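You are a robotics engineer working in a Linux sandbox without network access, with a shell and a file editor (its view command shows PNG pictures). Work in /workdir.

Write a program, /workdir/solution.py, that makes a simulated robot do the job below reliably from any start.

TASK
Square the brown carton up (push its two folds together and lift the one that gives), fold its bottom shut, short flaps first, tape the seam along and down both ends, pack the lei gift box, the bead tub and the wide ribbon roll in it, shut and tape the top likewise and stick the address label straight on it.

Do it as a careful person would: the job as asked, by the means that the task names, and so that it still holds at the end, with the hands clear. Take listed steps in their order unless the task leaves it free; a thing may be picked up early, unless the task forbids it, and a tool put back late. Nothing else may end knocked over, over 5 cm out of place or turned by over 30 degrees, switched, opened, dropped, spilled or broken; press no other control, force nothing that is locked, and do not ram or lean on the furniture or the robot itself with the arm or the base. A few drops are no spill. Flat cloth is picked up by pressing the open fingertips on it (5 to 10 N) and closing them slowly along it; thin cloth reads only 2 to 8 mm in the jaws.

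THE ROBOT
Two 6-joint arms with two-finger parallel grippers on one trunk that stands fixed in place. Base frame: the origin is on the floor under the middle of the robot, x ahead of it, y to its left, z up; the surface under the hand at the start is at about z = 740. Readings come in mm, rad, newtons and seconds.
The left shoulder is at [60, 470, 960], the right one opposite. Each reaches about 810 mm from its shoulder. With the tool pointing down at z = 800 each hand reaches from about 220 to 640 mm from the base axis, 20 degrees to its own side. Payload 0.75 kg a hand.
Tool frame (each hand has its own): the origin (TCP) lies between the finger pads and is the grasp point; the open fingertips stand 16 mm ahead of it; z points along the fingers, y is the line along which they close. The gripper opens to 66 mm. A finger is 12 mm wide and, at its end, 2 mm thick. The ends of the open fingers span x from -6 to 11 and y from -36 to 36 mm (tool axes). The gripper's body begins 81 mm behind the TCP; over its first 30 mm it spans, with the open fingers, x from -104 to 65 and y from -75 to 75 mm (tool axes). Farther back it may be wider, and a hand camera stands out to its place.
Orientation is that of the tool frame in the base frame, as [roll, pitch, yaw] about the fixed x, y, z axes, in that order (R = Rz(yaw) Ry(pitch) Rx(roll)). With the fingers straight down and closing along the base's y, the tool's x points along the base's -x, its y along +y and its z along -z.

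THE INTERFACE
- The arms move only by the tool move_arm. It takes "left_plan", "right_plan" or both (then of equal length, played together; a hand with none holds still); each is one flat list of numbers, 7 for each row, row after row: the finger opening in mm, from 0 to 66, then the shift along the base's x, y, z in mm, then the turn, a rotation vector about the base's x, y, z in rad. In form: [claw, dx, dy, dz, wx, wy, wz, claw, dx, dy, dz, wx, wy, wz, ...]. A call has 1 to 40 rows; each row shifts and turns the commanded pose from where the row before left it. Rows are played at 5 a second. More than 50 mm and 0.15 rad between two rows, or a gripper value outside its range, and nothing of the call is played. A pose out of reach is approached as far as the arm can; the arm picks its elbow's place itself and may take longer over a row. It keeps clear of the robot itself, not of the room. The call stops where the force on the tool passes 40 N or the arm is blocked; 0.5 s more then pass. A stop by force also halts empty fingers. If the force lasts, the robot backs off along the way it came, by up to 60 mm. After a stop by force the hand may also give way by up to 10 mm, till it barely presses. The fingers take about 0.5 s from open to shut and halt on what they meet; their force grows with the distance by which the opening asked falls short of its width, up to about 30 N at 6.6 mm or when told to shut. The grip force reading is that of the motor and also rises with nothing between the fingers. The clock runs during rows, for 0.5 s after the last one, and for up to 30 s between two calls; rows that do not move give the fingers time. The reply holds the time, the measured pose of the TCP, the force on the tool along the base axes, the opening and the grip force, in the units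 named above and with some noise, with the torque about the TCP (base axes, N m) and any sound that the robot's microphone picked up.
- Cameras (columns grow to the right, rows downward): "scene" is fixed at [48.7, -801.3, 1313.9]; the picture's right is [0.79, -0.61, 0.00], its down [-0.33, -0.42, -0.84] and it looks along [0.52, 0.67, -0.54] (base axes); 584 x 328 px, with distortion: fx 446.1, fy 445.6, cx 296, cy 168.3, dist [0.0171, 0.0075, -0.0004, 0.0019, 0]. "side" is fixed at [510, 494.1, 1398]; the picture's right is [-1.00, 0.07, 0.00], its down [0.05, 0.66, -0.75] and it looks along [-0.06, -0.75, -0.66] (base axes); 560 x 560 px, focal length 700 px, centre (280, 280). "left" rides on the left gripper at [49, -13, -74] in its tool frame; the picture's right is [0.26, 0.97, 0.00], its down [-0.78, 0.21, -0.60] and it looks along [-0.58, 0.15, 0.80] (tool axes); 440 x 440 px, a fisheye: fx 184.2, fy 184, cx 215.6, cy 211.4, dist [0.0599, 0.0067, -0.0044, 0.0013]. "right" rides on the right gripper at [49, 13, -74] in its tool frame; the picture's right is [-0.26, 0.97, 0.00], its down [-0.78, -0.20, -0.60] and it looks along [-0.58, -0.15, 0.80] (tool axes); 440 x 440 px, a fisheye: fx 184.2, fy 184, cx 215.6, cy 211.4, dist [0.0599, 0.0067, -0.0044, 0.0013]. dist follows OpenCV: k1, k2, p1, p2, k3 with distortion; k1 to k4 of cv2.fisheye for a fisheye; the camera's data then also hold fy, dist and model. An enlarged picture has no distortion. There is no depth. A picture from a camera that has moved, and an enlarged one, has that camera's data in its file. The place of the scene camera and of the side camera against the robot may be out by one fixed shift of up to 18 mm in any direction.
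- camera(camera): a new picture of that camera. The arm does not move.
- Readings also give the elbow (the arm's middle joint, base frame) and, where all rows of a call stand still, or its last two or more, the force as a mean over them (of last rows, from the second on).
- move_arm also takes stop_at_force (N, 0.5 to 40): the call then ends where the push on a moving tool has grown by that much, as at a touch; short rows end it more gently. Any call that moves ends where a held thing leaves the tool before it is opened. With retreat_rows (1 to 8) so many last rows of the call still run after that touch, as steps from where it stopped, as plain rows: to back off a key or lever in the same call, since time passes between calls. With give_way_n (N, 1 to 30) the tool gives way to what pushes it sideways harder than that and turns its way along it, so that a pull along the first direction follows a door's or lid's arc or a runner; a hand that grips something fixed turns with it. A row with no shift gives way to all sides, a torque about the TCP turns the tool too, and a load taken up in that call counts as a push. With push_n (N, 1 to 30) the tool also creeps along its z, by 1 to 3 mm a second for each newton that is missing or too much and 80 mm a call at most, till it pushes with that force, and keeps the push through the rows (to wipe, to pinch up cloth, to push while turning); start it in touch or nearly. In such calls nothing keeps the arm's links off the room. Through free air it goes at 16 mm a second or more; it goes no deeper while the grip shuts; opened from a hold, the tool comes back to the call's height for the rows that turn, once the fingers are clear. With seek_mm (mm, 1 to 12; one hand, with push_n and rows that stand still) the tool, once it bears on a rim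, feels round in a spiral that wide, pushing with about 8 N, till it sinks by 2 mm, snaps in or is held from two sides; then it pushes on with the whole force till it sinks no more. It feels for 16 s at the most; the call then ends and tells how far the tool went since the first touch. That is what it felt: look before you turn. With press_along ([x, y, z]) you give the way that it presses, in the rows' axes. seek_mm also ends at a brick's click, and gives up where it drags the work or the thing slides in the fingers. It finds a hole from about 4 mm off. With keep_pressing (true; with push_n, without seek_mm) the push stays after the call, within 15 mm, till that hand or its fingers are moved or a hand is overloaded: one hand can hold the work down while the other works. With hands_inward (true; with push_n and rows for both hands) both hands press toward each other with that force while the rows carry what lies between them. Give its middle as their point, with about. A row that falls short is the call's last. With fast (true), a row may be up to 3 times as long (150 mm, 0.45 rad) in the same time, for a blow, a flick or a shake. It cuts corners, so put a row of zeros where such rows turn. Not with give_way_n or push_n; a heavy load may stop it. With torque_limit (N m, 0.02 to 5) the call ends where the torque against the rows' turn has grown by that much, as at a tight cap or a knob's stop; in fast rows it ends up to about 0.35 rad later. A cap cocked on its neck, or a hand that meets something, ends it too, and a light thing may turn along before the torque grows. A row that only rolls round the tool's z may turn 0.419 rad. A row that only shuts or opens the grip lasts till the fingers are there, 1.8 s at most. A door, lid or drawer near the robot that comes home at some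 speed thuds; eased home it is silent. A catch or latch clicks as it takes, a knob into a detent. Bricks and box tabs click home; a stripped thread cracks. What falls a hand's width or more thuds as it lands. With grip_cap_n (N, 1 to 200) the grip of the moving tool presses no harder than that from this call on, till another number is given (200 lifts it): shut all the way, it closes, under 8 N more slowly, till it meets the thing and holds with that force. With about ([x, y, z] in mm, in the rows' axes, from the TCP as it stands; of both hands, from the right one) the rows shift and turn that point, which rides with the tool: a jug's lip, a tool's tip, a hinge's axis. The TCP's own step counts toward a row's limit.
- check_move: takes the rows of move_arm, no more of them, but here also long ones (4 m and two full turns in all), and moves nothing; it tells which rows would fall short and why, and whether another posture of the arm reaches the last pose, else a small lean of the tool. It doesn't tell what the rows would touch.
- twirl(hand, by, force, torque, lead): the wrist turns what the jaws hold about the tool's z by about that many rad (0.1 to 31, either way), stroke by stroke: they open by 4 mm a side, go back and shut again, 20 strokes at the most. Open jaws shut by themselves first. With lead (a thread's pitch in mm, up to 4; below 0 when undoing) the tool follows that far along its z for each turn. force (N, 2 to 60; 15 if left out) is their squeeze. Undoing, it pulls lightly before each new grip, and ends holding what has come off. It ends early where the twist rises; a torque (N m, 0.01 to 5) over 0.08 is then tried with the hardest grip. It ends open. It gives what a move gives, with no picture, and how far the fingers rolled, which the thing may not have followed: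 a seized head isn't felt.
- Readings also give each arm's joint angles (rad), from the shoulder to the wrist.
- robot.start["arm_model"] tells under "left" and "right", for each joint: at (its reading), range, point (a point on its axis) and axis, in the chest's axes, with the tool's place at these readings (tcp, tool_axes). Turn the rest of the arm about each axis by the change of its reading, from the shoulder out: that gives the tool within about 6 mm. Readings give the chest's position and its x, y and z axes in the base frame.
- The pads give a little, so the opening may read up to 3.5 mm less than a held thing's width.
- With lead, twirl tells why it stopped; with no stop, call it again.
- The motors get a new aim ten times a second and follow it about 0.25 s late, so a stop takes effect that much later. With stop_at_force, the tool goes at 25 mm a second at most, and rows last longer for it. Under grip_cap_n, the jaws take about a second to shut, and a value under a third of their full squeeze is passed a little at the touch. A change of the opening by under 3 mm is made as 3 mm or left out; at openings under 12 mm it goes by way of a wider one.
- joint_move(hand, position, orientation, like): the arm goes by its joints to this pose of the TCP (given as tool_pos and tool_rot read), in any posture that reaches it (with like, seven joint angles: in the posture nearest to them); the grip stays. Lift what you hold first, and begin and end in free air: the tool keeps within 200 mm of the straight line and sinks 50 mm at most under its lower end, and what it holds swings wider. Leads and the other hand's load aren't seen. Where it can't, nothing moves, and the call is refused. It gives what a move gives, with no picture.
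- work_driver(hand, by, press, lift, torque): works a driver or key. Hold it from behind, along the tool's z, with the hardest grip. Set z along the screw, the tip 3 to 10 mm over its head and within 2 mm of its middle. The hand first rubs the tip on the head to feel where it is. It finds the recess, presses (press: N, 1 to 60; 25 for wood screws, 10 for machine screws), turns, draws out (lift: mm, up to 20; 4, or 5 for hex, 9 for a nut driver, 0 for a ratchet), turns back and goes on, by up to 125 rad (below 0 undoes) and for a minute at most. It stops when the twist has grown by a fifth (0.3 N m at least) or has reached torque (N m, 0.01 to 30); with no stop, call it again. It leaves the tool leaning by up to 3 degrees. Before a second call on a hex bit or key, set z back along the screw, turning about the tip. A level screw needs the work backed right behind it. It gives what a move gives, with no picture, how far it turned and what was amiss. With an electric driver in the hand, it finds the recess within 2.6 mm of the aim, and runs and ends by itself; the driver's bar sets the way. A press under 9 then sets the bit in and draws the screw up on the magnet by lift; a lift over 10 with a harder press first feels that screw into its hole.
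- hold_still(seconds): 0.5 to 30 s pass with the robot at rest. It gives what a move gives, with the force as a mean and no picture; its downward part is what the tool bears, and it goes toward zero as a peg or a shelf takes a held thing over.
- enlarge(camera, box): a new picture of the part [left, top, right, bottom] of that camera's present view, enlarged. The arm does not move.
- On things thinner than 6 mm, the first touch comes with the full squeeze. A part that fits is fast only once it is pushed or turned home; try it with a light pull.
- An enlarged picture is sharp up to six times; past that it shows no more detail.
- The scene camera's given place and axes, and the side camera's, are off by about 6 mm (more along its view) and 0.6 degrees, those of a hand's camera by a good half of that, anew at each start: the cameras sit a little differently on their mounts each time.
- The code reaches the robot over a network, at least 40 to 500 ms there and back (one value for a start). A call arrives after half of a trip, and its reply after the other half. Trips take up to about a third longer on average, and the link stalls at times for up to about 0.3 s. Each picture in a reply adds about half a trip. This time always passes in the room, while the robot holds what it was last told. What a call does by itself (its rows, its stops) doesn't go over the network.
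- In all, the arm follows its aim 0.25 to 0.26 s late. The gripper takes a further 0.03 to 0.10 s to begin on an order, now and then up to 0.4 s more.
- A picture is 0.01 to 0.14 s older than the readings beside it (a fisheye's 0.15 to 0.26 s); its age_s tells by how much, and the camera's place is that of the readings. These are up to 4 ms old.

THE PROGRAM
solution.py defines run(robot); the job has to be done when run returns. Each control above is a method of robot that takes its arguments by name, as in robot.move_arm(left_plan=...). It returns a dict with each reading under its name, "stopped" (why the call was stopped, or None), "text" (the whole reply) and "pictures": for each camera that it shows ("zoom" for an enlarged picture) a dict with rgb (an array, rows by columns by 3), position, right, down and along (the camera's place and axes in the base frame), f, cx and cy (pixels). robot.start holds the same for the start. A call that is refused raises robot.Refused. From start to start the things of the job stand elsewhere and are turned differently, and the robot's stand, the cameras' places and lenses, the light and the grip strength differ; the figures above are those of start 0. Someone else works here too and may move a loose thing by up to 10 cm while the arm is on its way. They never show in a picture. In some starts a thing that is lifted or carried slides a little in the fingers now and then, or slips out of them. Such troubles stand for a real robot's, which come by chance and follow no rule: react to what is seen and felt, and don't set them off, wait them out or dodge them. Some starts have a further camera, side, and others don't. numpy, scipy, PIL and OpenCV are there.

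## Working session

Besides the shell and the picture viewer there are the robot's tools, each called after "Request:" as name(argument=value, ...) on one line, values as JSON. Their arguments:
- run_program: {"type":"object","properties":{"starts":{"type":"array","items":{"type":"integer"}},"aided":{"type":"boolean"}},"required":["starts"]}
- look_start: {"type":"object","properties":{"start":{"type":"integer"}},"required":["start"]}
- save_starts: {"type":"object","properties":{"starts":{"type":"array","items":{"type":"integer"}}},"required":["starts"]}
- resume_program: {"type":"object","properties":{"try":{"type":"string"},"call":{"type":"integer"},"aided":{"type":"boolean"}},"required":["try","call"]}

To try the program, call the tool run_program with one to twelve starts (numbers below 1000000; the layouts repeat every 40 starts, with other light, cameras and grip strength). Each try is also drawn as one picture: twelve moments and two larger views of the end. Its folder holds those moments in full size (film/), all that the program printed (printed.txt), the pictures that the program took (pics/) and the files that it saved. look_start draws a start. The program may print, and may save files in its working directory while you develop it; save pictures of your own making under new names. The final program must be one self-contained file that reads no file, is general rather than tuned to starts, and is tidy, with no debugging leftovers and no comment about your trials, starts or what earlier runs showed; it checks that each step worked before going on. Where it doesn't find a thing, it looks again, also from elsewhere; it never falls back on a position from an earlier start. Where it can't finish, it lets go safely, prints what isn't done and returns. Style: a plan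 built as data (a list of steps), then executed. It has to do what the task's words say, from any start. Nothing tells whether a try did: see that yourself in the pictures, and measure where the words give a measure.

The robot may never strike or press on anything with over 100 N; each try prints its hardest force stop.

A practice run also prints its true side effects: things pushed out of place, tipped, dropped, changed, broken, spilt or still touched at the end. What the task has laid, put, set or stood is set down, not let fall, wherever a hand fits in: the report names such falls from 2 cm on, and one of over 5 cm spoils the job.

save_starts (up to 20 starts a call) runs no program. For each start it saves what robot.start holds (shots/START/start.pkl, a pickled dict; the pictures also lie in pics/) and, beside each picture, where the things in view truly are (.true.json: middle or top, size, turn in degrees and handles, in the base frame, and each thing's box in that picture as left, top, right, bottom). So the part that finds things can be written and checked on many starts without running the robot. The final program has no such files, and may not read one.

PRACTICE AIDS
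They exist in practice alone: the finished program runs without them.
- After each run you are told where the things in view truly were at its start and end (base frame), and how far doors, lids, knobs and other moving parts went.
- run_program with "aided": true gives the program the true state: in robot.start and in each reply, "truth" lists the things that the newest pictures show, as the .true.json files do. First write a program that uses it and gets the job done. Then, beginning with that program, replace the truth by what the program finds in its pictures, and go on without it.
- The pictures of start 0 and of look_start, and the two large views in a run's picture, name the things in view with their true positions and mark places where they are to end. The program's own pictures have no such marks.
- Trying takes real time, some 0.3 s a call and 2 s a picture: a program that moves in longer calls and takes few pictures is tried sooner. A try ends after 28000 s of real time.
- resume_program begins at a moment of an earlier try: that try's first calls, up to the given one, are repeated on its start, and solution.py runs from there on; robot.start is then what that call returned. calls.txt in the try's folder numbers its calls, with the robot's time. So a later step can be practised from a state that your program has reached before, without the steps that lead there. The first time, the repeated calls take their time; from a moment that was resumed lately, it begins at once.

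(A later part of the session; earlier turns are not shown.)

Request:
run_program(starts=[113,114,115,116,117,118,119,120,121,122,123,124])

```text
start 113: the program ran to its end; ended at 2137 s after 897 calls; force stops 0; side effects: none; picture: runs/130_start113/film.png
truly, at the start (base frame, mm): brown carton middle [398.0, -125.0, 742.0], turned -65.0 degrees; lei gift box middle [408.0, 184.0, 763.0], turned -72.0 degrees; brown carton inside top [357.0, -144.0, 818.0], turned -65.0 degrees; bead tub middle [325.0, 204.0, 767.0], turned -74.0 degrees; wide ribbon roll middle [347.0, 125.0, 764.0], turned -84.0 degrees; address label middle [537.0, 118.0, 815.0], turned -89.0 degrees; order tray middle [370.0, 173.0, 746.0], turned -74.0 degrees; brown carton left bottom flap middle [306.0, -128.0, 748.0], turned to 0.0 degrees (shut 90.0, open 0.0); brown carton front bottom flap middle [317.0, -162.0, 742.0], turned to 0.0 degrees (shut 90.0, open 0.0); brown carton left wall middle [383.0, -93.0, 748.0], turned to 2.0 degrees (shut 90.0, open 0.0); label feeder middle [563.0, 119.0, 777.0], turned -89.0 degrees; brown carton left top flap middle [461.0, -58.0, 748.0], turned to 0.0 degrees (shut 90.0, open 0.0); brown carton back bottom flap middle [380.0, -298.0, 751.0], turned to 0.0 degrees (shut 90.0, open 0.0); brown carton front top flap middle [479.0, -88.0, 742.0], turned to 0.0 degrees (shut 90.0, open 0.0); brown carton back wall middle [461.0, -261.0, 751.0], turned to 178.0 degrees (shut 90.0, open 0.0); brown carton back top flap middle [541.0, -224.0, 751.0], turned to 0.0 degrees (shut 90.0, open 0.0)
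truly, at the end (base frame, mm): brown carton middle [407.0, -132.0, 792.0], turned -47.0 degrees; lei gift box middle [350.0, -188.0, 762.0], turned -136.0 degrees; brown carton inside top [351.0, -185.0, 748.0], turned -47.0 degrees; bead tub middle [333.0, -205.0, 804.0], turned 150.0 degrees; wide ribbon roll middle [376.0, -165.0, 801.0], turned -115.0 degrees; address label middle [376.0, -160.0, 845.0], turned -136.0 degrees; red tape gun middle [438.0, -540.0, 769.0], turned -15.0 degrees; brown carton right top flap middle [402.0, -241.0, 836.0], turned to 95.2 degrees (shut 90.0, open 0.0); brown carton right wall middle [429.0, -268.0, 792.0], turned to 88.7 degrees (shut 90.0, open 0.0); order tray middle [370.0, 173.0, 746.0], turned -74.0 degrees; brown carton back top flap middle [325.0, -214.0, 843.0], turned to 90.5 degrees (shut 90.0, open 0.0); brown carton back wall middle [297.0, -240.0, 792.0], turned to 91.3 degrees (shut 90.0, open 0.0); brown carton front top flap middle [379.0, -159.0, 843.0], turned to 90.4 degrees (shut 90.0, open 0.0); label feeder middle [563.0, 119.0, 777.0], turned -89.0 degrees; brown carton back bottom flap middle [325.0, -214.0, 742.0], turned to 90.0 degrees (shut 90.0, open 0.0); brown carton left top flap middle [302.0, -132.0, 837.0], turned to 92.9 degrees (shut 90.0, open 0.0)
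truly, parts that move: brown carton left bottom flap turns from 90 (shut) to 0 (open) degrees: 0 at the start, 0 to 152.3 on the way, 89.7 at the end; brown carton front bottom flap turns from 90 (shut) to 0 (open) degrees: 0 at the start, -6.4 to 90.4 on the way, 90 at the end; brown carton left wall turns from 90 (shut) to 0 (open) degrees: 2 at the start, 2 to 128.9 on the way, 88.7 at the end; brown carton left top flap turns from 90 (shut) to 0 (open) degrees: 0 at the start, 0 to 155.8 on the way, 92.9 at the end; brown carton back bottom flap turns from 90 (shut) to 0 (open) degrees: 0 at the start, -12 to 90.5 on the way, 90 at the end; brown carton front top flap turns from 90 (shut) to 0 (open) degrees: 0 at the start, -88.4 to 90.7 on the way, 90.4 at the end; brown carton back wall turns from 90 (shut) to 0 (open) degrees: 178 at the start, 51.1 to 178 on the way, 91.3 at the end; brown carton back top flap turns from 90 (shut) to 0 (open) degrees: 0 at the start, -19.3 to 90.6 on the way, 90.5 at the end
At 1282 s, trying to pack the lei gift box: the carton is not where it was
Done after 2137 s.

start 114: the program ran to its end; ended at 2019 s after 810 calls; force stops 0; side effects: none; picture: runs/130_start114/film.png
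truly, at the start (base frame, mm): brown carton middle [498.0, -142.0, 742.0], turned -99.0 degrees; lei gift box middle [413.0, 102.0, 763.0], turned -96.0 degrees; brown carton inside top [454.0, -135.0, 818.0], turned -99.0 degrees; bead tub middle [345.0, 154.0, 767.0], turned -98.0 degrees; wide ribbon roll middle [333.0, 73.0, 764.0], turned -108.0 degrees; address label middle [549.0, 131.0, 815.0], turned -112.0 degrees; brown carton back bottom flap middle [387.0, -276.0, 751.0], turned to 0.0 degrees (shut 90.0, open 0.0); brown carton back wall middle [475.0, -290.0, 751.0], turned to 178.0 degrees (shut 90.0, open 0.0); brown carton right bottom flap middle [386.0, -312.0, 744.0], turned to -0.0 degrees (shut 90.0, open 0.0); brown carton right wall middle [469.0, -325.0, 744.0], turned to 2.0 degrees (shut 90.0, open 0.0); brown carton front bottom flap middle [410.0, -128.0, 742.0], turned to 0.0 degrees (shut 90.0, open 0.0); brown carton back top flap middle [563.0, -303.0, 751.0], turned to 0.0 degrees (shut 90.0, open 0.0); order tray middle [373.0, 107.0, 746.0], turned -98.0 degrees; brown carton left bottom flap middle [419.0, -94.0, 748.0], turned to 0.0 degrees (shut 90.0, open 0.0); brown carton left wall middle [503.0, -107.0, 748.0], turned to 2.0 degrees (shut 90.0, open 0.0); brown carton right top flap middle [553.0, -338.0, 744.0], turned to -0.0 degrees (shut 90.0, open 0.0)
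truly, at the end (base frame, mm): brown carton middle [427.0, -128.0, 792.0], turned -51.0 degrees; lei gift box middle [372.0, -179.0, 763.0], turned -141.0 degrees; brown carton inside top [367.0, -176.0, 748.0], turned -51.0 degrees; bead tub middle [348.0, -199.0, 804.0], turned -119.0 degrees; wide ribbon roll middle [392.0, -162.0, 802.0], turned -129.0 degrees; address label middle [395.0, -153.0, 845.0], turned -140.0 degrees; red tape gun middle [447.0, -484.0, 769.0], turned -12.0 degrees; brown carton right top flap middle [414.0, -236.0, 838.0], turned to 92.4 degrees (shut 90.0, open 0.0); brown carton right wall middle [438.0, -265.0, 792.0], turned to 88.5 degrees (shut 90.0, open 0.0); brown carton back top flap middle [339.0, -204.0, 843.0], turned to 90.4 degrees (shut 90.0, open 0.0); brown carton back wall middle [310.0, -228.0, 792.0], turned to 91.5 degrees (shut 90.0, open 0.0); order tray middle [373.0, 107.0, 746.0], turned -98.0 degrees; brown carton right bottom flap middle [414.0, -236.0, 745.0], turned to 89.7 degrees (shut 90.0, open 0.0); brown carton front top flap middle [397.0, -152.0, 843.0], turned to 90.3 degrees (shut 90.0, open 0.0); label feeder middle [573.0, 121.0, 777.0], turned -112.0 degrees; brown carton back bottom flap middle [339.0, -204.0, 742.0], turned to 90.0 degrees (shut 90.0, open 0.0)
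truly, parts that move: brown carton back bottom flap turns from 90 (shut) to 0 (open) degrees: 0 at the start, -6.2 to 90.5 on the way, 90 at the end; brown carton back wall turns from 90 (shut) to 0 (open) degrees: 178 at the start, 49.7 to 178 on the way, 91.5 at the end; brown carton right bottom flap turns from 90 (shut) to 0 (open) degrees: -0 at the start, -1.7 to 157.2 on the way, 89.7 at the end; brown carton right wall turns from 90 (shut) to 0 (open) degrees: 2 at the start, 2 to 130.3 on the way, 88.5 at the end; brown carton front bottom flap turns from 90 (shut) to 0 (open) degrees: 0 at the start, -3 to 90.4 on the way, 90 at the end; brown carton back top flap turns from 90 (shut) to 0 (open) degrees: 0 at the start, -20.8 to 90.4 on the way, 90.4 at the end; brown carton left bottom flap turns from 90 (shut) to 0 (open) degrees: 0 at the start, 0 to 152.1 on the way, 89.7 at the end; brown carton left wall turns from 90 (shut) to 0 (open) degrees: 2 at the start, 2 to 130.3 on the way, 88.5 at the end
Done after 2019 s.

start 115: the program ran to its end; ended at 1957 s after 946 calls; force stops 0; side effects: none; picture: runs/130_start115/film.png
truly, at the start (base frame, mm): brown carton middle [391.0, -14.0, 742.0], turned -101.0 degrees; lei gift box middle [336.0, 267.0, 763.0], turned 73.0 degrees; brown carton inside top [348.0, -6.0, 818.0], turned -101.0 degrees; bead tub middle [393.0, 203.0, 767.0], turned 71.0 degrees; wide ribbon roll middle [420.0, 280.0, 764.0], turned 61.0 degrees; address label middle [554.0, 129.0, 815.0], turned -71.0 degrees; order tray middle [374.0, 254.0, 746.0], turned 71.0 degrees; brown carton front bottom flap middle [304.0, 3.0, 742.0], turned to 0.0 degrees (shut 90.0, open 0.0); brown carton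 back bottom flap middle [276.0, -144.0, 751.0], turned to 0.0 degrees (shut 90.0, open 0.0); brown carton left bottom flap middle [315.0, 37.0, 748.0], turned to 0.0 degrees (shut 90.0, open 0.0); brown carton back wall middle [363.0, -161.0, 751.0], turned to 178.0 degrees (shut 90.0, open 0.0); brown carton left wall middle [398.0, 21.0, 748.0], turned to 2.0 degrees (shut 90.0, open 0.0); label feeder middle [579.0, 138.0, 777.0], turned -71.0 degrees; brown carton left top flap middle [481.0, 5.0, 748.0], turned to 0.0 degrees (shut 90.0, open 0.0); brown carton front top flap middle [479.0, -31.0, 742.0], turned to 0.0 degrees (shut 90.0, open 0.0); brown carton back top flap middle [450.0, -178.0, 751.0], turned to 0.0 degrees (shut 90.0, open 0.0)
truly, at the end (base frame, mm): brown carton middle [420.0, -131.0, 792.0], turned -53.0 degrees; lei gift box middle [364.0, -181.0, 762.0], turned 37.0 degrees; brown carton inside top [358.0, -177.0, 748.0], turned -53.0 degrees; bead tub middle [337.0, -200.0, 804.0], turned -131.0 degrees; wide ribbon roll middle [386.0, -164.0, 801.0], turned -36.0 degrees; address label middle [384.0, -157.0, 845.0], turned -144.0 degrees; red tape gun middle [448.0, -459.0, 769.0], turned -8.0 degrees; order tray middle [374.0, 254.0, 746.0], turned 71.0 degrees; brown carton right top flap middle [403.0, -239.0, 838.0], turned to 92.2 degrees (shut 90.0, open 0.0); brown carton right wall middle [427.0, -269.0, 792.0], turned to 87.5 degrees (shut 90.0, open 0.0); brown carton back top flap middle [331.0, -205.0, 843.0], turned to 90.3 degrees (shut 90.0, open 0.0); brown carton back wall middle [300.0, -228.0, 792.0], turned to 92.5 degrees (shut 90.0, open 0.0); brown carton front top flap middle [389.0, -154.0, 843.0], turned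 to 90.3 degrees (shut 90.0, open 0.0); label feeder middle [579.0, 138.0, 777.0], turned -71.0 degrees; brown carton back bottom flap middle [331.0, -205.0, 742.0], turned to 90.0 degrees (shut 90.0, open 0.0); brown carton left top flap middle [317.0, -119.0, 839.0], turned to 90.4 degrees (shut 90.0, open 0.0)
truly, parts that move: brown carton front bottom flap turns from 90 (shut) to 0 (open) degrees: 0 at the start, -4.5 to 90.3 on the way, 90 at the end; brown carton back bottom flap turns from 90 (shut) to 0 (open) degrees: 0 at the start, -10.7 to 90.4 on the way, 90 at the end; brown carton left bottom flap turns from 90 (shut) to 0 (open) degrees: 0 at the start, 0 to 152.4 on the way, 89.7 at the end; brown carton back wall turns from 90 (shut) to 0 (open) degrees: 178 at the start, 51.1 to 178 on the way, 92.5 at the end; brown carton left wall turns from 90 (shut) to 0 (open) degrees: 2 at the start, 2 to 128.9 on the way, 87.5 at the end; brown carton left top flap turns from 90 (shut) to 0 (open) degrees: 0 at the start, 0 to 153.7 on the way, 90.4 at the end; brown carton front top flap turns from 90 (shut) to 0 (open) degrees: 0 at the start, -89.7 to 90.4 on the way, 90.3 at the end; brown carton back top flap turns from 90 (shut) to 0 (open) degrees: 0 at the start, -19.4 to 90.4 on the way, 90.3 at the end
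At 1231 s, trying to pack the lei gift box: a move ended early: stopped in row 4 (right hand): the held thing left the tool; the commanded pose is now the measured one
Done after 1957 s.

start 116: the program ran to its end; ended at 1792 s after 855 calls; force stops 0; side effects: none; picture: runs/130_start116/film.png
truly, at the start (base frame, mm): brown carton middle [450.0, -159.0, 742.0], turned -124.0 degrees; lei gift box middle [356.0, 203.0, 763.0], turned 109.0 degrees; brown carton inside top [413.0, -134.0, 818.0], turned -124.0 degrees; bead tub middle [440.0, 184.0, 767.0], turned 107.0 degrees; wide ribbon roll middle [416.0, 263.0, 764.0], turned 97.0 degrees; address label middle [577.0, 149.0, 815.0], turned -101.0 degrees; order tray middle [394.0, 215.0, 746.0], turned 107.0 degrees; brown carton back bottom flap middle [292.0, -233.0, 751.0], turned to 0.0 degrees (shut 90.0, open 0.0); brown carton front bottom flap middle [376.0, -109.0, 742.0], turned to 0.0 degrees (shut 90.0, open 0.0); brown carton left bottom flap middle [399.0, -82.0, 748.0], turned to 0.0 degrees (shut 90.0, open 0.0); brown carton right bottom flap middle [275.0, -264.0, 744.0], turned to -0.0 degrees (shut 90.0, open 0.0); brown carton back wall middle [365.0, -283.0, 751.0], turned to 178.0 degrees (shut 90.0, open 0.0); brown carton left wall middle [470.0, -130.0, 748.0], turned to 2.0 degrees (shut 90.0, open 0.0); brown carton right wall middle [345.0, -312.0, 744.0], turned to 2.0 degrees (shut 90.0, open 0.0); brown carton back top flap middle [439.0, -333.0, 751.0], turned to 0.0 degrees (shut 90.0, open 0.0); brown carton front top flap middle [523.0, -209.0, 742.0], turned to 0.0 degrees (shut 90.0, open 0.0)
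truly, at the end (base frame, mm): lei gift box middle [362.0, -176.0, 762.0], turned 37.0 degrees; brown carton inside top [365.0, -176.0, 748.0], turned -54.0 degrees; bead tub middle [342.0, -194.0, 804.0], turned -98.0 degrees; wide ribbon roll middle [392.0, -158.0, 801.0], turned -17.0 degrees; address label middle [388.0, -158.0, 845.0], turned -144.0 degrees; red tape gun middle [425.0, -491.0, 769.0], turned -9.0 degrees; order tray middle [394.0, 215.0, 746.0], turned 107.0 degrees; brown carton right top flap middle [409.0, -236.0, 838.0], turned to 92.5 degrees (shut 90.0, open 0.0); brown carton right wall middle [431.0, -267.0, 792.0], turned to 89.4 degrees (shut 90.0, open 0.0); brown carton back top flap middle [335.0, -200.0, 843.0], turned to 90.4 degrees (shut 90.0, open 0.0); brown carton back wall middle [304.0, -222.0, 792.0], turned to 90.6 degrees (shut 90.0, open 0.0); brown carton right bottom flap middle [409.0, -236.0, 745.0], turned to 89.7 degrees (shut 90.0, open 0.0); brown carton front top flap middle [396.0, -153.0, 843.0], turned to 90.4 degrees (shut 90.0, open 0.0); label feeder middle [603.0, 144.0, 777.0], turned -101.0 degrees; brown carton back bottom flap middle [335.0, -200.0, 742.0], turned to 90.0 degrees (shut 90.0, open 0.0); brown carton left top flap middle [322.0, -117.0, 838.0], turned to 92.4 degrees (shut 90.0, open 0.0)
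truly, parts that move: brown carton back bottom flap turns from 90 (shut) to 0 (open) degrees: 0 at the start, -9.2 to 90.5 on the way, 90 at the end; brown carton front bottom flap turns from 90 (shut) to 0 (open) degrees: 0 at the start, -3.1 to 90.5 on the way, 90 at the end; brown carton left bottom flap turns from 90 (shut) to 0 (open) degrees: 0 at the start, 0 to 155.9 on the way, 89.7 at the end; brown carton right bottom flap turns from 90 (shut) to 0 (open) degrees: -0 at the start, -0 to 155 on the way, 89.7 at the end; brown carton back wall turns from 90 (shut) to 0 (open) degrees: 178 at the start, 49.2 to 178 on the way, 90.6 at the end; brown carton left wall turns from 90 (shut) to 0 (open) degrees: 2 at the start, 2 to 130.8 on the way, 89.4 at the end; brown carton right wall turns from 90 (shut) to 0 (open) degrees: 2 at the start, 2 to 130.8 on the way, 89.4 at the end; brown carton back top flap turns from 90 (shut) to 0 (open) degrees: 0 at the start, -21.5 to 90.5 on the way, 90.4 at the end
At 1172 s, trying to pack the ribbon roll: the ribbon roll was not where it had been
Done after 1792 s.

start 117: the program ran to its end; ended at 1791 s after 859 calls; force stops 0; side effects: none; picture: runs/130_start117/film.png
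truly, at the start (base frame, mm): brown carton middle [450.0, -117.0, 742.0], turned -90.0 degrees; lei gift box middle [336.0, 249.0, 763.0], turned 91.0 degrees; brown carton inside top [406.0, -117.0, 818.0], turned -90.0 degrees; bead tub middle [410.0, 205.0, 767.0], turned 89.0 degrees; wide ribbon roll middle [411.0, 287.0, 764.0], turned 79.0 degrees; address label middle [535.0, 173.0, 815.0], turned -70.0 degrees; brown carton left bottom flap middle [365.0, -82.0, 748.0], turned to 0.0 degrees (shut 90.0, open 0.0); brown carton front bottom flap middle [361.0, -117.0, 742.0], turned to 0.0 degrees (shut 90.0, open 0.0); brown carton left wall middle [450.0, -82.0, 748.0], turned to 2.0 degrees (shut 90.0, open 0.0); brown carton back bottom flap middle [362.0, -267.0, 751.0], turned to 0.0 degrees (shut 90.0, open 0.0); brown carton left top flap middle [535.0, -81.0, 748.0], turned to 0.0 degrees (shut 90.0, open 0.0); brown carton front top flap middle [539.0, -116.0, 742.0], turned to 0.0 degrees (shut 90.0, open 0.0); brown carton back wall middle [451.0, -267.0, 751.0], turned to 178.0 degrees (shut 90.0, open 0.0); brown carton right bottom flap middle [366.0, -302.0, 744.0], turned to -0.0 degrees (shut 90.0, open 0.0); order tray middle [376.0, 248.0, 746.0], turned 89.0 degrees; brown carton right wall middle [451.0, -302.0, 744.0], turned to 2.0 degrees (shut 90.0, open 0.0)
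truly, at the end (base frame, mm): brown carton middle [404.0, -121.0, 792.0], turned -50.0 degrees; lei gift box middle [347.0, -175.0, 762.0], turned 42.0 degrees; brown carton inside top [346.0, -171.0, 748.0], turned -50.0 degrees; bead tub middle [325.0, -193.0, 804.0], turned -111.0 degrees; wide ribbon roll middle [370.0, -154.0, 801.0], turned -15.0 degrees; address label middle [373.0, -153.0, 845.0], turned -138.0 degrees; red tape gun middle [438.0, -465.0, 769.0], turned 2.0 degrees; order tray middle [376.0, 248.0, 746.0], turned 89.0 degrees; brown carton right top flap middle [394.0, -228.0, 839.0], turned to 90.9 degrees (shut 90.0, open 0.0); brown carton right wall middle [419.0, -257.0, 792.0], turned to 89.0 degrees (shut 90.0, open 0.0); brown carton back top flap middle [318.0, -198.0, 843.0], turned to 90.3 degrees (shut 90.0, open 0.0); brown carton back wall middle [289.0, -222.0, 792.0], turned to 91.0 degrees (shut 90.0, open 0.0); label feeder middle [560.0, 182.0, 777.0], turned -70.0 degrees; brown carton front top flap middle [375.0, -146.0, 843.0], turned to 90.4 degrees (shut 90.0, open 0.0); brown carton back bottom flap middle [318.0, -198.0, 742.0], turned to 90.0 degrees (shut 90.0, open 0.0); brown carton left top flap middle [299.0, -115.0, 838.0], turned to 91.1 degrees (shut 90.0, open 0.0)
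truly, parts that move: brown carton left bottom flap turns from 90 (shut) to 0 (open) degrees: 0 at the start, 0 to 153.5 on the way, 89.7 at the end; brown carton front bottom flap turns from 90 (shut) to 0 (open) degrees: 0 at the start, -4.3 to 90.4 on the way, 90 at the end; brown carton left wall turns from 90 (shut) to 0 (open) degrees: 2 at the start, 2 to 128.8 on the way, 89 at the end; brown carton back bottom flap turns from 90 (shut) to 0 (open) degrees: 0 at the start, -9.6 to 90.5 on the way, 90 at the end; brown carton left top flap turns from 90 (shut) to 0 (open) degrees: 0 at the start, 0 to 152 on the way, 91.1 at the end; brown carton front top flap turns from 90 (shut) to 0 (open) degrees: 0 at the start, -87.6 to 90.4 on the way, 90.4 at the end; brown carton back wall turns from 90 (shut) to 0 (open) degrees: 178 at the start, 51.2 to 178 on the way, 91 at the end; brown carton right bottom flap turns from 90 (shut) to 0 (open) degrees: -0 at the start, -0 to 154.7 on the way, 89.7 at the end
Done after 1791 s.

start 118: the program ran to its end; ended at 2066 s after 925 calls; force stops 0; side effects: none; picture: runs/130_start118/film.png
truly, at the start (base frame, mm): brown carton middle [445.0, -133.0, 742.0], turned -71.0 degrees; lei gift box middle [411.0, 204.0, 763.0], turned -93.0 degrees; brown carton inside top [403.0, -147.0, 818.0], turned -71.0 degrees; bead tub middle [340.0, 252.0, 767.0], turned -95.0 degrees; wide ribbon roll middle [333.0, 170.0, 764.0], turned -105.0 degrees; address label middle [546.0, 133.0, 815.0], turned -70.0 degrees; order tray middle [371.0, 207.0, 746.0], turned -95.0 degrees; label feeder middle [571.0, 142.0, 777.0], turned -70.0 degrees; brown carton left bottom flap middle [353.0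, -127.0, 748.0], turned to 0.0 degrees (shut 90.0, open 0.0); brown carton front bottom flap middle [361.0, -162.0, 742.0], turned to 0.0 degrees (shut 90.0, open 0.0); brown carton left wall middle [434.0, -100.0, 748.0], turned to 2.0 degrees (shut 90.0, open 0.0); brown carton left top flap middle [514.0, -72.0, 748.0], turned to 0.0 degrees (shut 90.0, open 0.0); brown carton back bottom flap middle [410.0, -303.0, 751.0], turned to 0.0 degrees (shut 90.0, open 0.0); brown carton front top flap middle [529.0, -104.0, 742.0], turned to 0.0 degrees (shut 90.0, open 0.0); brown carton back wall middle [494.0, -275.0, 751.0], turned to 178.0 degrees (shut 90.0, open 0.0); brown carton right bottom flap middle [425.0, -335.0, 744.0], turned to -0.0 degrees (shut 90.0, open 0.0)
truly, at the end (base frame, mm): lei gift box middle [343.0, -184.0, 762.0], turned -138.0 degrees; brown carton inside top [342.0, -177.0, 748.0], turned -50.0 degrees; bead tub middle [321.0, -201.0, 804.0], turned 66.0 degrees; wide ribbon roll middle [368.0, -163.0, 801.0], turned 144.0 degrees; address label middle [366.0, -158.0, 845.0], turned -141.0 degrees; red tape gun middle [429.0, -536.0, 769.0], turned 0.0 degrees; order tray middle [371.0, 207.0, 746.0], turned -95.0 degrees; brown carton right top flap middle [389.0, -235.0, 837.0], turned to 92.6 degrees (shut 90.0, open 0.0); brown carton right wall middle [414.0, -264.0, 792.0], turned to 88.9 degrees (shut 90.0, open 0.0); brown carton back top flap middle [314.0, -204.0, 843.0], turned to 90.4 degrees (shut 90.0, open 0.0); brown carton back wall middle [284.0, -229.0, 792.0], turned to 91.1 degrees (shut 90.0, open 0.0); label feeder middle [571.0, 142.0, 777.0], turned -70.0 degrees; brown carton front top flap middle [371.0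, -153.0, 843.0], turned to 90.4 degrees (shut 90.0, open 0.0); brown carton back bottom flap middle [314.0, -204.0, 742.0], turned to 90.0 degrees (shut 90.0, open 0.0); brown carton left top flap middle [296.0, -122.0, 838.0], turned to 91.3 degrees (shut 90.0, open 0.0); brown carton front bottom flap middle [371.0, -153.0, 742.0], turned to 90.0 degrees (shut 90.0, open 0.0)
truly, parts that move: brown carton left bottom flap turns from 90 (shut) to 0 (open) degrees: 0 at the start, 0 to 153.3 on the way, 89.7 at the end; brown carton front bottom flap turns from 90 (shut) to 0 (open) degrees: 0 at the start, -4.5 to 90.4 on the way, 90 at the end; brown carton left wall turns from 90 (shut) to 0 (open) degrees: 2 at the start, 2 to 126.9 on the way, 88.9 at the end; brown carton left top flap turns from 90 (shut) to 0 (open) degrees: 0 at the start, 0 to 153.6 on the way, 91.3 at the end; brown carton back bottom flap turns from 90 (shut) to 0 (open) degrees: 0 at the start, -10.4 to 90.5 on the way, 90 at the end; brown carton front top flap turns from 90 (shut) to 0 (open) degrees: 0 at the start, -88.6 to 90.4 on the way, 90.4 at the end; brown carton back wall turns from 90 (shut) to 0 (open) degrees: 178 at the start, 53.1 to 178 on the way, 91.1 at the end; brown carton right bottom flap turns from 90 (shut) to 0 (open) degrees: -0 at the start, -0 to 156.3 on the way, 90 at the end
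At 1147 s, trying to pack the lei gift box: the gift box is not in the fingers
At 1205 s, trying to pack the lei gift box: the gift box was not where it had been
At 1314 s, trying to pack the ribbon roll: a move ended early: stopped in row 8 (left hand): the held thing left the tool; the commanded pose is now the measured one
Done after 2066 s.

start 119: the program ran to its end; ended at 1736 s after 836 calls; force stops 0; side effects: none; picture: runs/130_start119/film.png
truly, at the start (base frame, mm): brown carton middle [430.0, -216.0, 742.0], turned -105.0 degrees; lei gift box middle [301.0, 95.0, 763.0], turned 81.0 degrees; brown carton inside top [387.0, -204.0, 818.0], turned -105.0 degrees; bead tub middle [366.0, 39.0, 767.0], turned 79.0 degrees; wide ribbon roll middle [382.0, 119.0, 764.0], turned 69.0 degrees; address label middle [489.0, 20.0, 815.0], turned -90.0 degrees; order tray middle [340.0, 87.0, 746.0], turned 79.0 degrees; brown carton back bottom flap middle [305.0, -337.0, 751.0], turned to 0.0 degrees (shut 90.0, open 0.0); brown carton front bottom flap middle [345.0, -192.0, 742.0], turned to 0.0 degrees (shut 90.0, open 0.0); brown carton back wall middle [390.0, -361.0, 751.0], turned to 178.0 degrees (shut 90.0, open 0.0); brown carton left bottom flap middle [358.0, -160.0, 748.0], turned to 0.0 degrees (shut 90.0, open 0.0); brown carton right bottom flap middle [299.0, -372.0, 744.0], turned to -0.0 degrees (shut 90.0, open 0.0); brown carton left wall middle [439.0, -182.0, 748.0], turned to 2.0 degrees (shut 90.0, open 0.0); brown carton right wall middle [381.0, -395.0, 744.0], turned to 2.0 degrees (shut 90.0, open 0.0); label feeder middle [515.0, 20.0, 777.0], turned -90.0 degrees; brown carton back top flap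 middle [476.0, -384.0, 751.0], turned to 0.0 degrees (shut 90.0, open 0.0)
truly, at the end (base frame, mm): brown carton middle [421.0, -131.0, 792.0], turned -53.0 degrees; lei gift box middle [362.0, -182.0, 762.0], turned 38.0 degrees; brown carton inside top [359.0, -177.0, 748.0], turned -53.0 degrees; bead tub middle [335.0, -200.0, 804.0], turned -61.0 degrees; wide ribbon roll middle [387.0, -164.0, 801.0], turned 30.0 degrees; address label middle [385.0, -154.0, 845.0], turned -142.0 degrees; red tape gun middle [401.0, -622.0, 769.0], turned 1.0 degrees; brown carton right top flap middle [404.0, -238.0, 838.0], turned to 92.1 degrees (shut 90.0, open 0.0); brown carton right wall middle [428.0, -268.0, 792.0], turned to 88.3 degrees (shut 90.0, open 0.0); brown carton back top flap middle [331.0, -204.0, 843.0], turned to 90.3 degrees (shut 90.0, open 0.0); brown carton back wall middle [300.0, -226.0, 792.0], turned to 91.7 degrees (shut 90.0, open 0.0); order tray middle [340.0, 87.0, 746.0], turned 79.0 degrees; brown carton front top flap middle [390.0, -154.0, 843.0], turned to 90.4 degrees (shut 90.0, open 0.0); brown carton back bottom flap middle [331.0, -204.0, 742.0], turned to 90.0 degrees (shut 90.0, open 0.0); brown carton left top flap middle [317.0, -119.0, 838.0], turned to 92.2 degrees (shut 90.0, open 0.0); carton leaflet middle [701.0, -301.0, 873.0], turned -92.0 degrees
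truly, parts that move: brown carton back bottom flap turns from 90 (shut) to 0 (open) degrees: 0 at the start, -4.9 to 90.5 on the way, 90 at the end; brown carton front bottom flap turns from 90 (shut) to 0 (open) degrees: 0 at the start, -11.9 to 90.4 on the way, 90 at the end; brown carton back wall turns from 90 (shut) to 0 (open) degrees: 178 at the start, 45 to 178 on the way, 91.7 at the end; brown carton left bottom flap turns from 90 (shut) to 0 (open) degrees: 0 at the start, 0 to 154.6 on the way, 89.7 at the end; brown carton right bottom flap turns from 90 (shut) to 0 (open) degrees: -0 at the start, -0 to 157.4 on the way, 89.9 at the end; brown carton left wall turns from 90 (shut) to 0 (open) degrees: 2 at the start, 2 to 135 on the way, 88.3 at the end; brown carton right wall turns from 90 (shut) to 0 (open) degrees: 2 at the start, 2 to 135 on the way, 88.3 at the end; brown carton back top flap turns from 90 (shut) to 0 (open) degrees: 0 at the start, -22.2 to 90.4 on the way, 90.3 at the end
Done after 1736 s.

start 120: the program ran to its end; ended at 1762 s after 832 calls; force stops 0; side effects: none; picture: runs/130_start120/film.png
truly, at the start (base frame, mm): lei gift box middle [385.0, 120.0, 763.0], turned -3.0 degrees; brown carton inside top [436.0, -202.0, 818.0], turned -106.0 degrees; bead tub middle [337.0, 49.0, 767.0], turned -5.0 degrees; wide ribbon roll middle [419.0, 42.0, 764.0], turned -15.0 degrees; address label middle [539.0, 20.0, 815.0], turned -90.0 degrees; brown carton back wall middle [438.0, -358.0, 751.0], turned to 178.0 degrees (shut 90.0, open 0.0); order tray middle [382.0, 80.0, 746.0], turned -5.0 degrees; brown carton back top flap middle [523.0, -383.0, 751.0], turned to 0.0 degrees (shut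 90.0, open 0.0); brown carton right wall middle [428.0, -392.0, 744.0], turned to 2.0 degrees (shut 90.0, open 0.0); brown carton right top flap middle [510.0, -415.0, 744.0], turned to -0.0 degrees (shut 90.0, open 0.0); brown carton back bottom flap middle [352.0, -334.0, 751.0], turned to 0.0 degrees (shut 90.0, open 0.0); brown carton right bottom flap middle [346.0, -369.0, 744.0], turned to -0.0 degrees (shut 90.0, open 0.0); brown carton front top flap middle [564.0, -239.0, 742.0], turned to 0.0 degrees (shut 90.0, open 0.0); brown carton left wall middle [489.0, -180.0, 748.0], turned to 2.0 degrees (shut 90.0, open 0.0); brown carton left top flap middle [570.0, -204.0, 748.0], turned to 0.0 degrees (shut 90.0, open 0.0); brown carton front bottom flap middle [394.0, -190.0, 742.0], turned to 0.0 degrees (shut 90.0, open 0.0)
truly, at the end (base frame, mm): brown carton middle [428.0, -126.0, 792.0], turned -52.0 degrees; lei gift box middle [372.0, -178.0, 762.0], turned 38.0 degrees; bead tub middle [345.0, -199.0, 804.0], turned -161.0 degrees; wide ribbon roll middle [396.0, -157.0, 801.0], turned -36.0 degrees; address label middle [398.0, -156.0, 845.0], turned -142.0 degrees; brown carton right top flap middle [413.0, -235.0, 838.0], turned to 91.8 degrees (shut 90.0, open 0.0); red tape gun middle [455.0, -617.0, 769.0], turned -1.0 degrees; brown carton right wall middle [438.0, -264.0, 792.0], turned to 87.5 degrees (shut 90.0, open 0.0); brown carton back top flap middle [341.0, -202.0, 843.0], turned to 90.3 degrees (shut 90.0, open 0.0); brown carton back wall middle [311.0, -225.0, 792.0], turned to 92.5 degrees (shut 90.0, open 0.0); brown carton right bottom flap middle [413.0, -235.0, 746.0], turned to 90.0 degrees (shut 90.0, open 0.0); brown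 carton front top flap middle [398.0, -150.0, 843.0], turned to 90.3 degrees (shut 90.0, open 0.0); order tray middle [382.0, 80.0, 746.0], turned -5.0 degrees; brown carton back bottom flap middle [341.0, -202.0, 742.0], turned to 90.0 degrees (shut 90.0, open 0.0); brown carton left top flap middle [325.0, -117.0, 838.0], turned to 92.2 degrees (shut 90.0, open 0.0); brown carton front bottom flap middle [398.0, -150.0, 742.0], turned to 90.0 degrees (shut 90.0, open 0.0)
truly, parts that move: brown carton back wall turns from 90 (shut) to 0 (open) degrees: 178 at the start, 51.3 to 178 on the way, 92.5 at the end; brown carton back top flap turns from 90 (shut) to 0 (open) degrees: 0 at the start, -21.8 to 90.4 on the way, 90.3 at the end; brown carton right wall turns from 90 (shut) to 0 (open) degrees: 2 at the start, 2 to 128.7 on the way, 87.5 at the end; brown carton right top flap turns from 90 (shut) to 0 (open) degrees: -0 at the start, -0 to 154.3 on the way, 91.8 at the end; brown carton back bottom flap turns from 90 (shut) to 0 (open) degrees: 0 at the start, -6.8 to 90.4 on the way, 90 at the end; brown carton right bottom flap turns from 90 (shut) to 0 (open) degrees: -0 at the start, -0 to 155.9 on the way, 90 at the end; brown carton front top flap turns from 90 (shut) to 0 (open) degrees: 0 at the start, -88.4 to 90.4 on the way, 90.3 at the end; brown carton left wall turns from 90 (shut) to 0 (open) degrees: 2 at the start, 2 to 128.7 on the way, 87.5 at the end
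Done after 1762 s.

start 121: the program ran to its end; ended at 1767 s after 820 calls; force stops 0; side effects: none; picture: runs/130_start121/film.png
truly, at the start (base frame, mm): brown carton middle [474.0, -145.0, 742.0], turned -111.0 degrees; lei gift box middle [406.0, 129.0, 763.0], turned -95.0 degrees; brown carton inside top [432.0, -129.0, 818.0], turned -111.0 degrees; bead tub middle [336.0, 180.0, 767.0], turned -97.0 degrees; wide ribbon roll middle [326.0, 99.0, 764.0], turned -107.0 degrees; address label middle [549.0, 123.0, 815.0], turned -85.0 degrees; brown carton back bottom flap middle [337.0, -253.0, 751.0], turned to 0.0 degrees (shut 90.0, open 0.0); brown carton front bottom flap middle [391.0, -113.0, 742.0], turned to 0.0 degrees (shut 90.0, open 0.0); brown carton left bottom flap middle [408.0, -82.0, 748.0], turned to 0.0 degrees (shut 90.0, open 0.0); brown carton back wall middle [420.0, -285.0, 751.0], turned to 178.0 degrees (shut 90.0, open 0.0); brown carton right bottom flap middle [328.0, -287.0, 744.0], turned to -0.0 degrees (shut 90.0, open 0.0); brown carton left wall middle [487.0, -113.0, 748.0], turned to 2.0 degrees (shut 90.0, open 0.0); brown carton right wall middle [407.0, -318.0, 744.0], turned to 2.0 degrees (shut 90.0, open 0.0); brown carton back top flap middle [503.0, -317.0, 751.0], turned to 0.0 degrees (shut 90.0, open 0.0); brown carton front top flap middle [557.0, -178.0, 742.0], turned to 0.0 degrees (shut 90.0, open 0.0); brown carton left top flap middle [566.0, -144.0, 748.0], turned to 0.0 degrees (shut 90.0, open 0.0)
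truly, at the end (base frame, mm): brown carton middle [401.0, -137.0, 792.0], turned -54.0 degrees; lei gift box middle [346.0, -187.0, 762.0], turned -142.0 degrees; brown carton inside top [339.0, -182.0, 748.0], turned -54.0 degrees; bead tub middle [316.0, -208.0, 804.0], turned 118.0 degrees; wide ribbon roll middle [364.0, -172.0, 801.0], turned -130.0 degrees; address label middle [366.0, -161.0, 845.0], turned -144.0 degrees; red tape gun middle [442.0, -500.0, 769.0], turned 7.0 degrees; brown carton right top flap middle [383.0, -243.0, 839.0], turned to 90.8 degrees (shut 90.0, open 0.0); brown carton right wall middle [407.0, -274.0, 792.0], turned to 88.8 degrees (shut 90.0, open 0.0); brown carton back top flap middle [310.0, -208.0, 843.0], turned to 90.3 degrees (shut 90.0, open 0.0); order tray middle [366.0, 134.0, 746.0], turned -97.0 degrees; brown carton back wall middle [279.0, -231.0, 792.0], turned to 91.2 degrees (shut 90.0, open 0.0); brown carton front top flap middle [370.0, -160.0, 843.0], turned to 90.3 degrees (shut 90.0, open 0.0); brown carton back bottom flap middle [310.0, -208.0, 742.0], turned to 90.0 degrees (shut 90.0, open 0.0); label feeder middle [575.0, 125.0, 777.0], turned -85.0 degrees; brown carton left top flap middle [297.0, -124.0, 839.0], turned to 90.0 degrees (shut 90.0, open 0.0)
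truly, parts that move: brown carton back bottom flap turns from 90 (shut) to 0 (open) degrees: 0 at the start, -9.2 to 90.4 on the way, 90 at the end; brown carton front bottom flap turns from 90 (shut) to 0 (open) degrees: 0 at the start, -3.8 to 90.3 on the way, 90 at the end; brown carton left bottom flap turns from 90 (shut) to 0 (open) degrees: 0 at the start, 0 to 150.1 on the way, 89.7 at the end; brown carton back wall turns from 90 (shut) to 0 (open) degrees: 178 at the start, 51.3 to 178 on the way, 91.2 at the end; brown carton right bottom flap turns from 90 (shut) to 0 (open) degrees: -0 at the start, -0 to 152.9 on the way, 89.7 at the end; brown carton left wall turns from 90 (shut) to 0 (open) degrees: 2 at the start, 2 to 128.7 on the way, 88.8 at the end; brown carton right wall turns from 90 (shut) to 0 (open) degrees: 2 at the start, 2 to 128.7 on the way, 88.8 at the end; brown carton back top flap turns from 90 (shut) to 0 (open) degrees: 0 at the start, -19.7 to 90.3 on the way, 90.3 at the end
Done after 1767 s.

start 122: the program ran to its end; ended at 1950 s after 947 calls; force stops 0; side effects: none; picture: runs/130_start122/film.png
truly, at the start (base frame, mm): lei gift box middle [400.0, 144.0, 763.0], turned -115.0 degrees; brown carton inside top [400.0, -125.0, 818.0], turned -90.0 degrees; bead tub middle [352.0, 215.0, 767.0], turned -117.0 degrees; wide ribbon roll middle [315.0, 142.0, 764.0], turned -127.0 degrees; address label middle [539.0, 120.0, 815.0], turned -90.0 degrees; order tray middle [364.0, 162.0, 746.0], turned -117.0 degrees; brown carton left bottom flap middle [360.0, -90.0, 748.0], turned to 0.0 degrees (shut 90.0, open 0.0); brown carton front bottom flap middle [356.0, -125.0, 742.0], turned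 to 0.0 degrees (shut 90.0, open 0.0); label feeder middle [565.0, 120.0, 777.0], turned -90.0 degrees; brown carton left wall middle [445.0, -90.0, 748.0], turned to 2.0 degrees (shut 90.0, open 0.0); brown carton back bottom flap middle [356.0, -275.0, 751.0], turned to 0.0 degrees (shut 90.0, open 0.0); brown carton back wall middle [445.0, -275.0, 751.0], turned to 178.0 degrees (shut 90.0, open 0.0); brown carton left top flap middle [530.0, -90.0, 748.0], turned to 0.0 degrees (shut 90.0, open 0.0); brown carton right bottom flap middle [360.0, -310.0, 744.0], turned to -0.0 degrees (shut 90.0, open 0.0); brown carton front top flap middle [534.0, -125.0, 742.0], turned to 0.0 degrees (shut 90.0, open 0.0); brown carton right wall middle [445.0, -310.0, 744.0], turned to 2.0 degrees (shut 90.0, open 0.0)
truly, at the end (base frame, mm): brown carton middle [430.0, -133.0, 792.0], turned -52.0 degrees; lei gift box middle [371.0, -183.0, 762.0], turned -141.0 degrees; brown carton inside top [369.0, -180.0, 748.0], turned -52.0 degrees; bead tub middle [347.0, -198.0, 804.0], turned 41.0 degrees; wide ribbon roll middle [394.0, -164.0, 801.0], turned -144.0 degrees; address label middle [397.0, -162.0, 845.0], turned -143.0 degrees; red tape gun middle [455.0, -520.0, 769.0], turned 0.0 degrees; brown carton right top flap middle [415.0, -241.0, 838.0], turned to 91.2 degrees (shut 90.0, open 0.0); brown carton right wall middle [439.0, -271.0, 792.0], turned to 87.6 degrees (shut 90.0, open 0.0); brown carton back top flap middle [342.0, -208.0, 843.0], turned to 90.3 degrees (shut 90.0, open 0.0); order tray middle [364.0, 162.0, 746.0], turned -117.0 degrees; brown carton back wall middle [312.0, -232.0, 792.0], turned to 92.4 degrees (shut 90.0, open 0.0); brown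 carton right bottom flap middle [415.0, -241.0, 745.0], turned to 89.7 degrees (shut 90.0, open 0.0); brown carton front top flap middle [399.0, -156.0, 843.0], turned to 90.4 degrees (shut 90.0, open 0.0); label feeder middle [565.0, 120.0, 777.0], turned -90.0 degrees; brown carton back bottom flap middle [342.0, -208.0, 742.0], turned to 90.0 degrees (shut 90.0, open 0.0)
truly, parts that move: brown carton left bottom flap turns from 90 (shut) to 0 (open) degrees: 0 at the start, 0 to 153.8 on the way, 89.7 at the end; brown carton front bottom flap turns from 90 (shut) to 0 (open) degrees: 0 at the start, -4.9 to 90.4 on the way, 90 at the end; brown carton left wall turns from 90 (shut) to 0 (open) degrees: 2 at the start, 2 to 127.5 on the way, 87.6 at the end; brown carton back bottom flap turns from 90 (shut) to 0 (open) degrees: 0 at the start, -10.3 to 90.4 on the way, 90 at the end; brown carton back wall turns from 90 (shut) to 0 (open) degrees: 178 at the start, 52.5 to 178 on the way, 92.4 at the end; brown carton left top flap turns from 90 (shut) to 0 (open) degrees: 0 at the start, 0 to 156.2 on the way, 92.3 at the end; brown carton right bottom flap turns from 90 (shut) to 0 (open) degrees: -0 at the start, -0 to 154.8 on the way, 89.7 at the end; brown carton front top flap turns from 90 (shut) to 0 (open) degrees: 0 at the start, -89 to 90.4 on the way, 90.4 at the end
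At 1228 s, trying to pack the ribbon roll: the ribbon roll is not in the fingers
At 1283 s, trying to pack the ribbon roll: the ribbon roll was not where it had been
Done after 1950 s.

start 123: the program ran to its end; ended at 2146 s after 903 calls; force stops 0; side effects: none; picture: runs/130_start123/film.png
truly, at the start (base frame, mm): brown carton middle [476.0, -106.0, 742.0], turned -103.0 degrees; lei gift box middle [455.0, 159.0, 763.0], turned -95.0 degrees; brown carton inside top [433.0, -96.0, 818.0], turned -103.0 degrees; bead tub middle [386.0, 209.0, 767.0], turned -97.0 degrees; wide ribbon roll middle [376.0, 128.0, 764.0], turned -107.0 degrees; address label middle [605.0, 178.0, 815.0], turned -73.0 degrees; order tray middle [415.0, 163.0, 746.0], turned -97.0 degrees; brown carton back bottom flap middle [356.0, -233.0, 751.0], turned to 0.0 degrees (shut 90.0, open 0.0); brown carton front bottom flap middle [390.0, -86.0, 742.0], turned to 0.0 degrees (shut 90.0, open 0.0); brown carton left bottom flap middle [401.0, -53.0, 748.0], turned to 0.0 degrees (shut 90.0, open 0.0); brown carton back wall middle [443.0, -252.0, 751.0], turned to 178.0 degrees (shut 90.0, open 0.0); brown carton left wall middle [484.0, -72.0, 748.0], turned to 2.0 degrees (shut 90.0, open 0.0); label feeder middle [630.0, 186.0, 777.0], turned -73.0 degrees; brown carton back top flap middle [530.0, -272.0, 751.0], turned to 0.0 degrees (shut 90.0, open 0.0); brown carton front top flap middle [563.0, -126.0, 742.0], turned to 0.0 degrees (shut 90.0, open 0.0); brown carton left top flap middle [567.0, -91.0, 748.0], turned to 0.0 degrees (shut 90.0, open 0.0)
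truly, at the end (base frame, mm): brown carton middle [436.0, -97.0, 792.0], turned -48.0 degrees; lei gift box middle [381.0, -151.0, 763.0], turned -137.0 degrees; brown carton inside top [379.0, -149.0, 748.0], turned -48.0 degrees; bead tub middle [359.0, -174.0, 804.0], turned 66.0 degrees; wide ribbon roll middle [401.0, -132.0, 801.0], turned 176.0 degrees; address label middle [401.0, -121.0, 845.0], turned -138.0 degrees; red tape gun middle [518.0, -510.0, 769.0], turned 0.0 degrees; order tray middle [416.0, 163.0, 746.0], turned -97.0 degrees; brown carton right top flap middle [429.0, -205.0, 837.0], turned to 92.7 degrees (shut 90.0, open 0.0); brown carton right wall middle [455.0, -233.0, 792.0], turned to 89.0 degrees (shut 90.0, open 0.0); brown carton back top flap middle [352.0, -176.0, 843.0], turned to 90.4 degrees (shut 90.0, open 0.0); brown carton back wall middle [324.0, -202.0, 792.0], turned to 91.0 degrees (shut 90.0, open 0.0); label feeder middle [630.0, 186.0, 777.0], turned -73.0 degrees; brown carton front top flap middle [408.0, -123.0, 843.0], turned to 90.4 degrees (shut 90.0, open 0.0); brown carton back bottom flap middle [352.0, -176.0, 742.0], turned to 90.0 degrees (shut 90.0, open 0.0); brown carton left top flap middle [331.0, -94.0, 837.0], turned to 92.5 degrees (shut 90.0, open 0.0)
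truly, parts that move: brown carton back bottom flap turns from 90 (shut) to 0 (open) degrees: 0 at the start, -11.9 to 90.5 on the way, 90 at the end; brown carton front bottom flap turns from 90 (shut) to 0 (open) degrees: 0 at the start, -6.7 to 90.5 on the way, 90 at the end; brown carton left bottom flap turns from 90 (shut) to 0 (open) degrees: 0 at the start, -0.4 to 156.5 on the way, 89.9 at the end; brown carton back wall turns from 90 (shut) to 0 (open) degrees: 178 at the start, 49.8 to 178 on the way, 91 at the end; brown carton left wall turns from 90 (shut) to 0 (open) degrees: 2 at the start, 2 to 130.2 on the way, 89 at the end; brown carton back top flap turns from 90 (shut) to 0 (open) degrees: 0 at the start, -21.5 to 90.5 on the way, 90.4 at the end; brown carton front top flap turns from 90 (shut) to 0 (open) degrees: 0 at the start, -88.7 to 90.5 on the way, 90.4 at the end; brown carton left top flap turns from 90 (shut) to 0 (open) degrees: 0 at the start, 0 to 153.9 on the way, 92.5 at the end
At 763 s, trying to tape the bottom: a move ended early: stopped in row 16 (right hand): the held thing left the tool; the commanded pose is now the measured one
Done after 2146 s.

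start 124: the program ran to its end; ended at 1940 s after 834 calls; force stops 0; side effects: none; picture: runs/130_start124/film.png
truly, at the start (base frame, mm): brown carton middle [368.0, -68.0, 742.0], turned -109.0 degrees; lei gift box middle [330.0, 128.0, 763.0], turned 180.0 degrees; brown carton inside top [326.0, -54.0, 818.0], turned -109.0 degrees; bead tub middle [374.0, 202.0, 767.0], turned 178.0 degrees; wide ribbon roll middle [292.0, 205.0, 764.0], turned 168.0 degrees; address label middle [526.0, 146.0, 815.0], turned -77.0 degrees; order tray middle [331.0, 168.0, 746.0], turned 178.0 degrees; label feeder middle [552.0, 151.0, 777.0], turned -77.0 degrees; brown carton left bottom flap middle [299.0, -8.0, 748.0], turned to 0.0 degrees (shut 90.0, open 0.0); brown carton left wall middle [380.0, -35.0, 748.0], turned to 2.0 degrees (shut 90.0, open 0.0); brown carton front bottom flap middle [284.0, -40.0, 742.0], turned to 0.0 degrees (shut 90.0, open 0.0); brown carton back bottom flap middle [236.0, -182.0, 751.0], turned to 0.0 degrees (shut 90.0, open 0.0); brown carton back wall middle [320.0, -210.0, 751.0], turned to 178.0 degrees (shut 90.0, open 0.0); brown carton left top flap middle [460.0, -62.0, 748.0], turned to 0.0 degrees (shut 90.0, open 0.0); brown carton right bottom flap middle [229.0, -216.0, 744.0], turned to -0.0 degrees (shut 90.0, open 0.0); brown carton front top flap middle [453.0, -97.0, 742.0], turned to 0.0 degrees (shut 90.0, open 0.0)
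truly, at the end (base frame, mm): brown carton middle [419.0, -121.0, 792.0], turned -51.0 degrees; lei gift box middle [358.0, -171.0, 762.0], turned -141.0 degrees; brown carton inside top [359.0, -169.0, 748.0], turned -51.0 degrees; bead tub middle [336.0, -189.0, 804.0], turned 171.0 degrees; wide ribbon roll middle [380.0, -152.0, 801.0], turned 132.0 degrees; address label middle [388.0, -145.0, 845.0], turned -141.0 degrees; red tape gun middle [417.0, -537.0, 769.0], turned -15.0 degrees; brown carton right top flap middle [405.0, -227.0, 836.0], turned to 94.4 degrees (shut 90.0, open 0.0); brown carton right wall middle [429.0, -257.0, 792.0], turned to 89.4 degrees (shut 90.0, open 0.0); order tray middle [331.0, 168.0, 746.0], turned 178.0 degrees; brown carton back top flap middle [330.0, -194.0, 843.0], turned to 90.3 degrees (shut 90.0, open 0.0); brown carton back wall middle [300.0, -218.0, 792.0], turned to 90.6 degrees (shut 90.0, open 0.0); label feeder middle [552.0, 151.0, 777.0], turned -77.0 degrees; brown carton front top flap middle [389.0, -145.0, 843.0], turned to 90.6 degrees (shut 90.0, open 0.0); brown carton back bottom flap middle [330.0, -194.0, 742.0], turned to 90.0 degrees (shut 90.0, open 0.0); brown carton left top flap middle [313.0, -112.0, 835.0], turned to 95.9 degrees (shut 90.0, open 0.0)
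truly, parts that move: brown carton left bottom flap turns from 90 (shut) to 0 (open) degrees: 0 at the start, -0.2 to 155.3 on the way, 90.1 at the end; brown carton left wall turns from 90 (shut) to 0 (open) degrees: 2 at the start, 2 to 133.5 on the way, 89.4 at the end; brown carton front bottom flap turns from 90 (shut) to 0 (open) degrees: 0 at the start, -2.1 to 90.6 on the way, 90 at the end; brown carton back bottom flap turns from 90 (shut) to 0 (open) degrees: 0 at the start, -5.7 to 90.6 on the way, 90 at the end; brown carton back wall turns from 90 (shut) to 0 (open) degrees: 178 at the start, 46.5 to 178 on the way, 90.6 at the end; brown carton left top flap turns from 90 (shut) to 0 (open) degrees: 0 at the start, 0 to 158.3 on the way, 95.9 at the end; brown carton right bottom flap turns from 90 (shut) to 0 (open) degrees: -0 at the start, -1.8 to 158.7 on the way, 91.2 at the end; brown carton front top flap turns from 90 (shut) to 0 (open) degrees: 0 at the start, -89.6 to 90.7 on the way, 90.6 at the end
Done after 1940 s.
```

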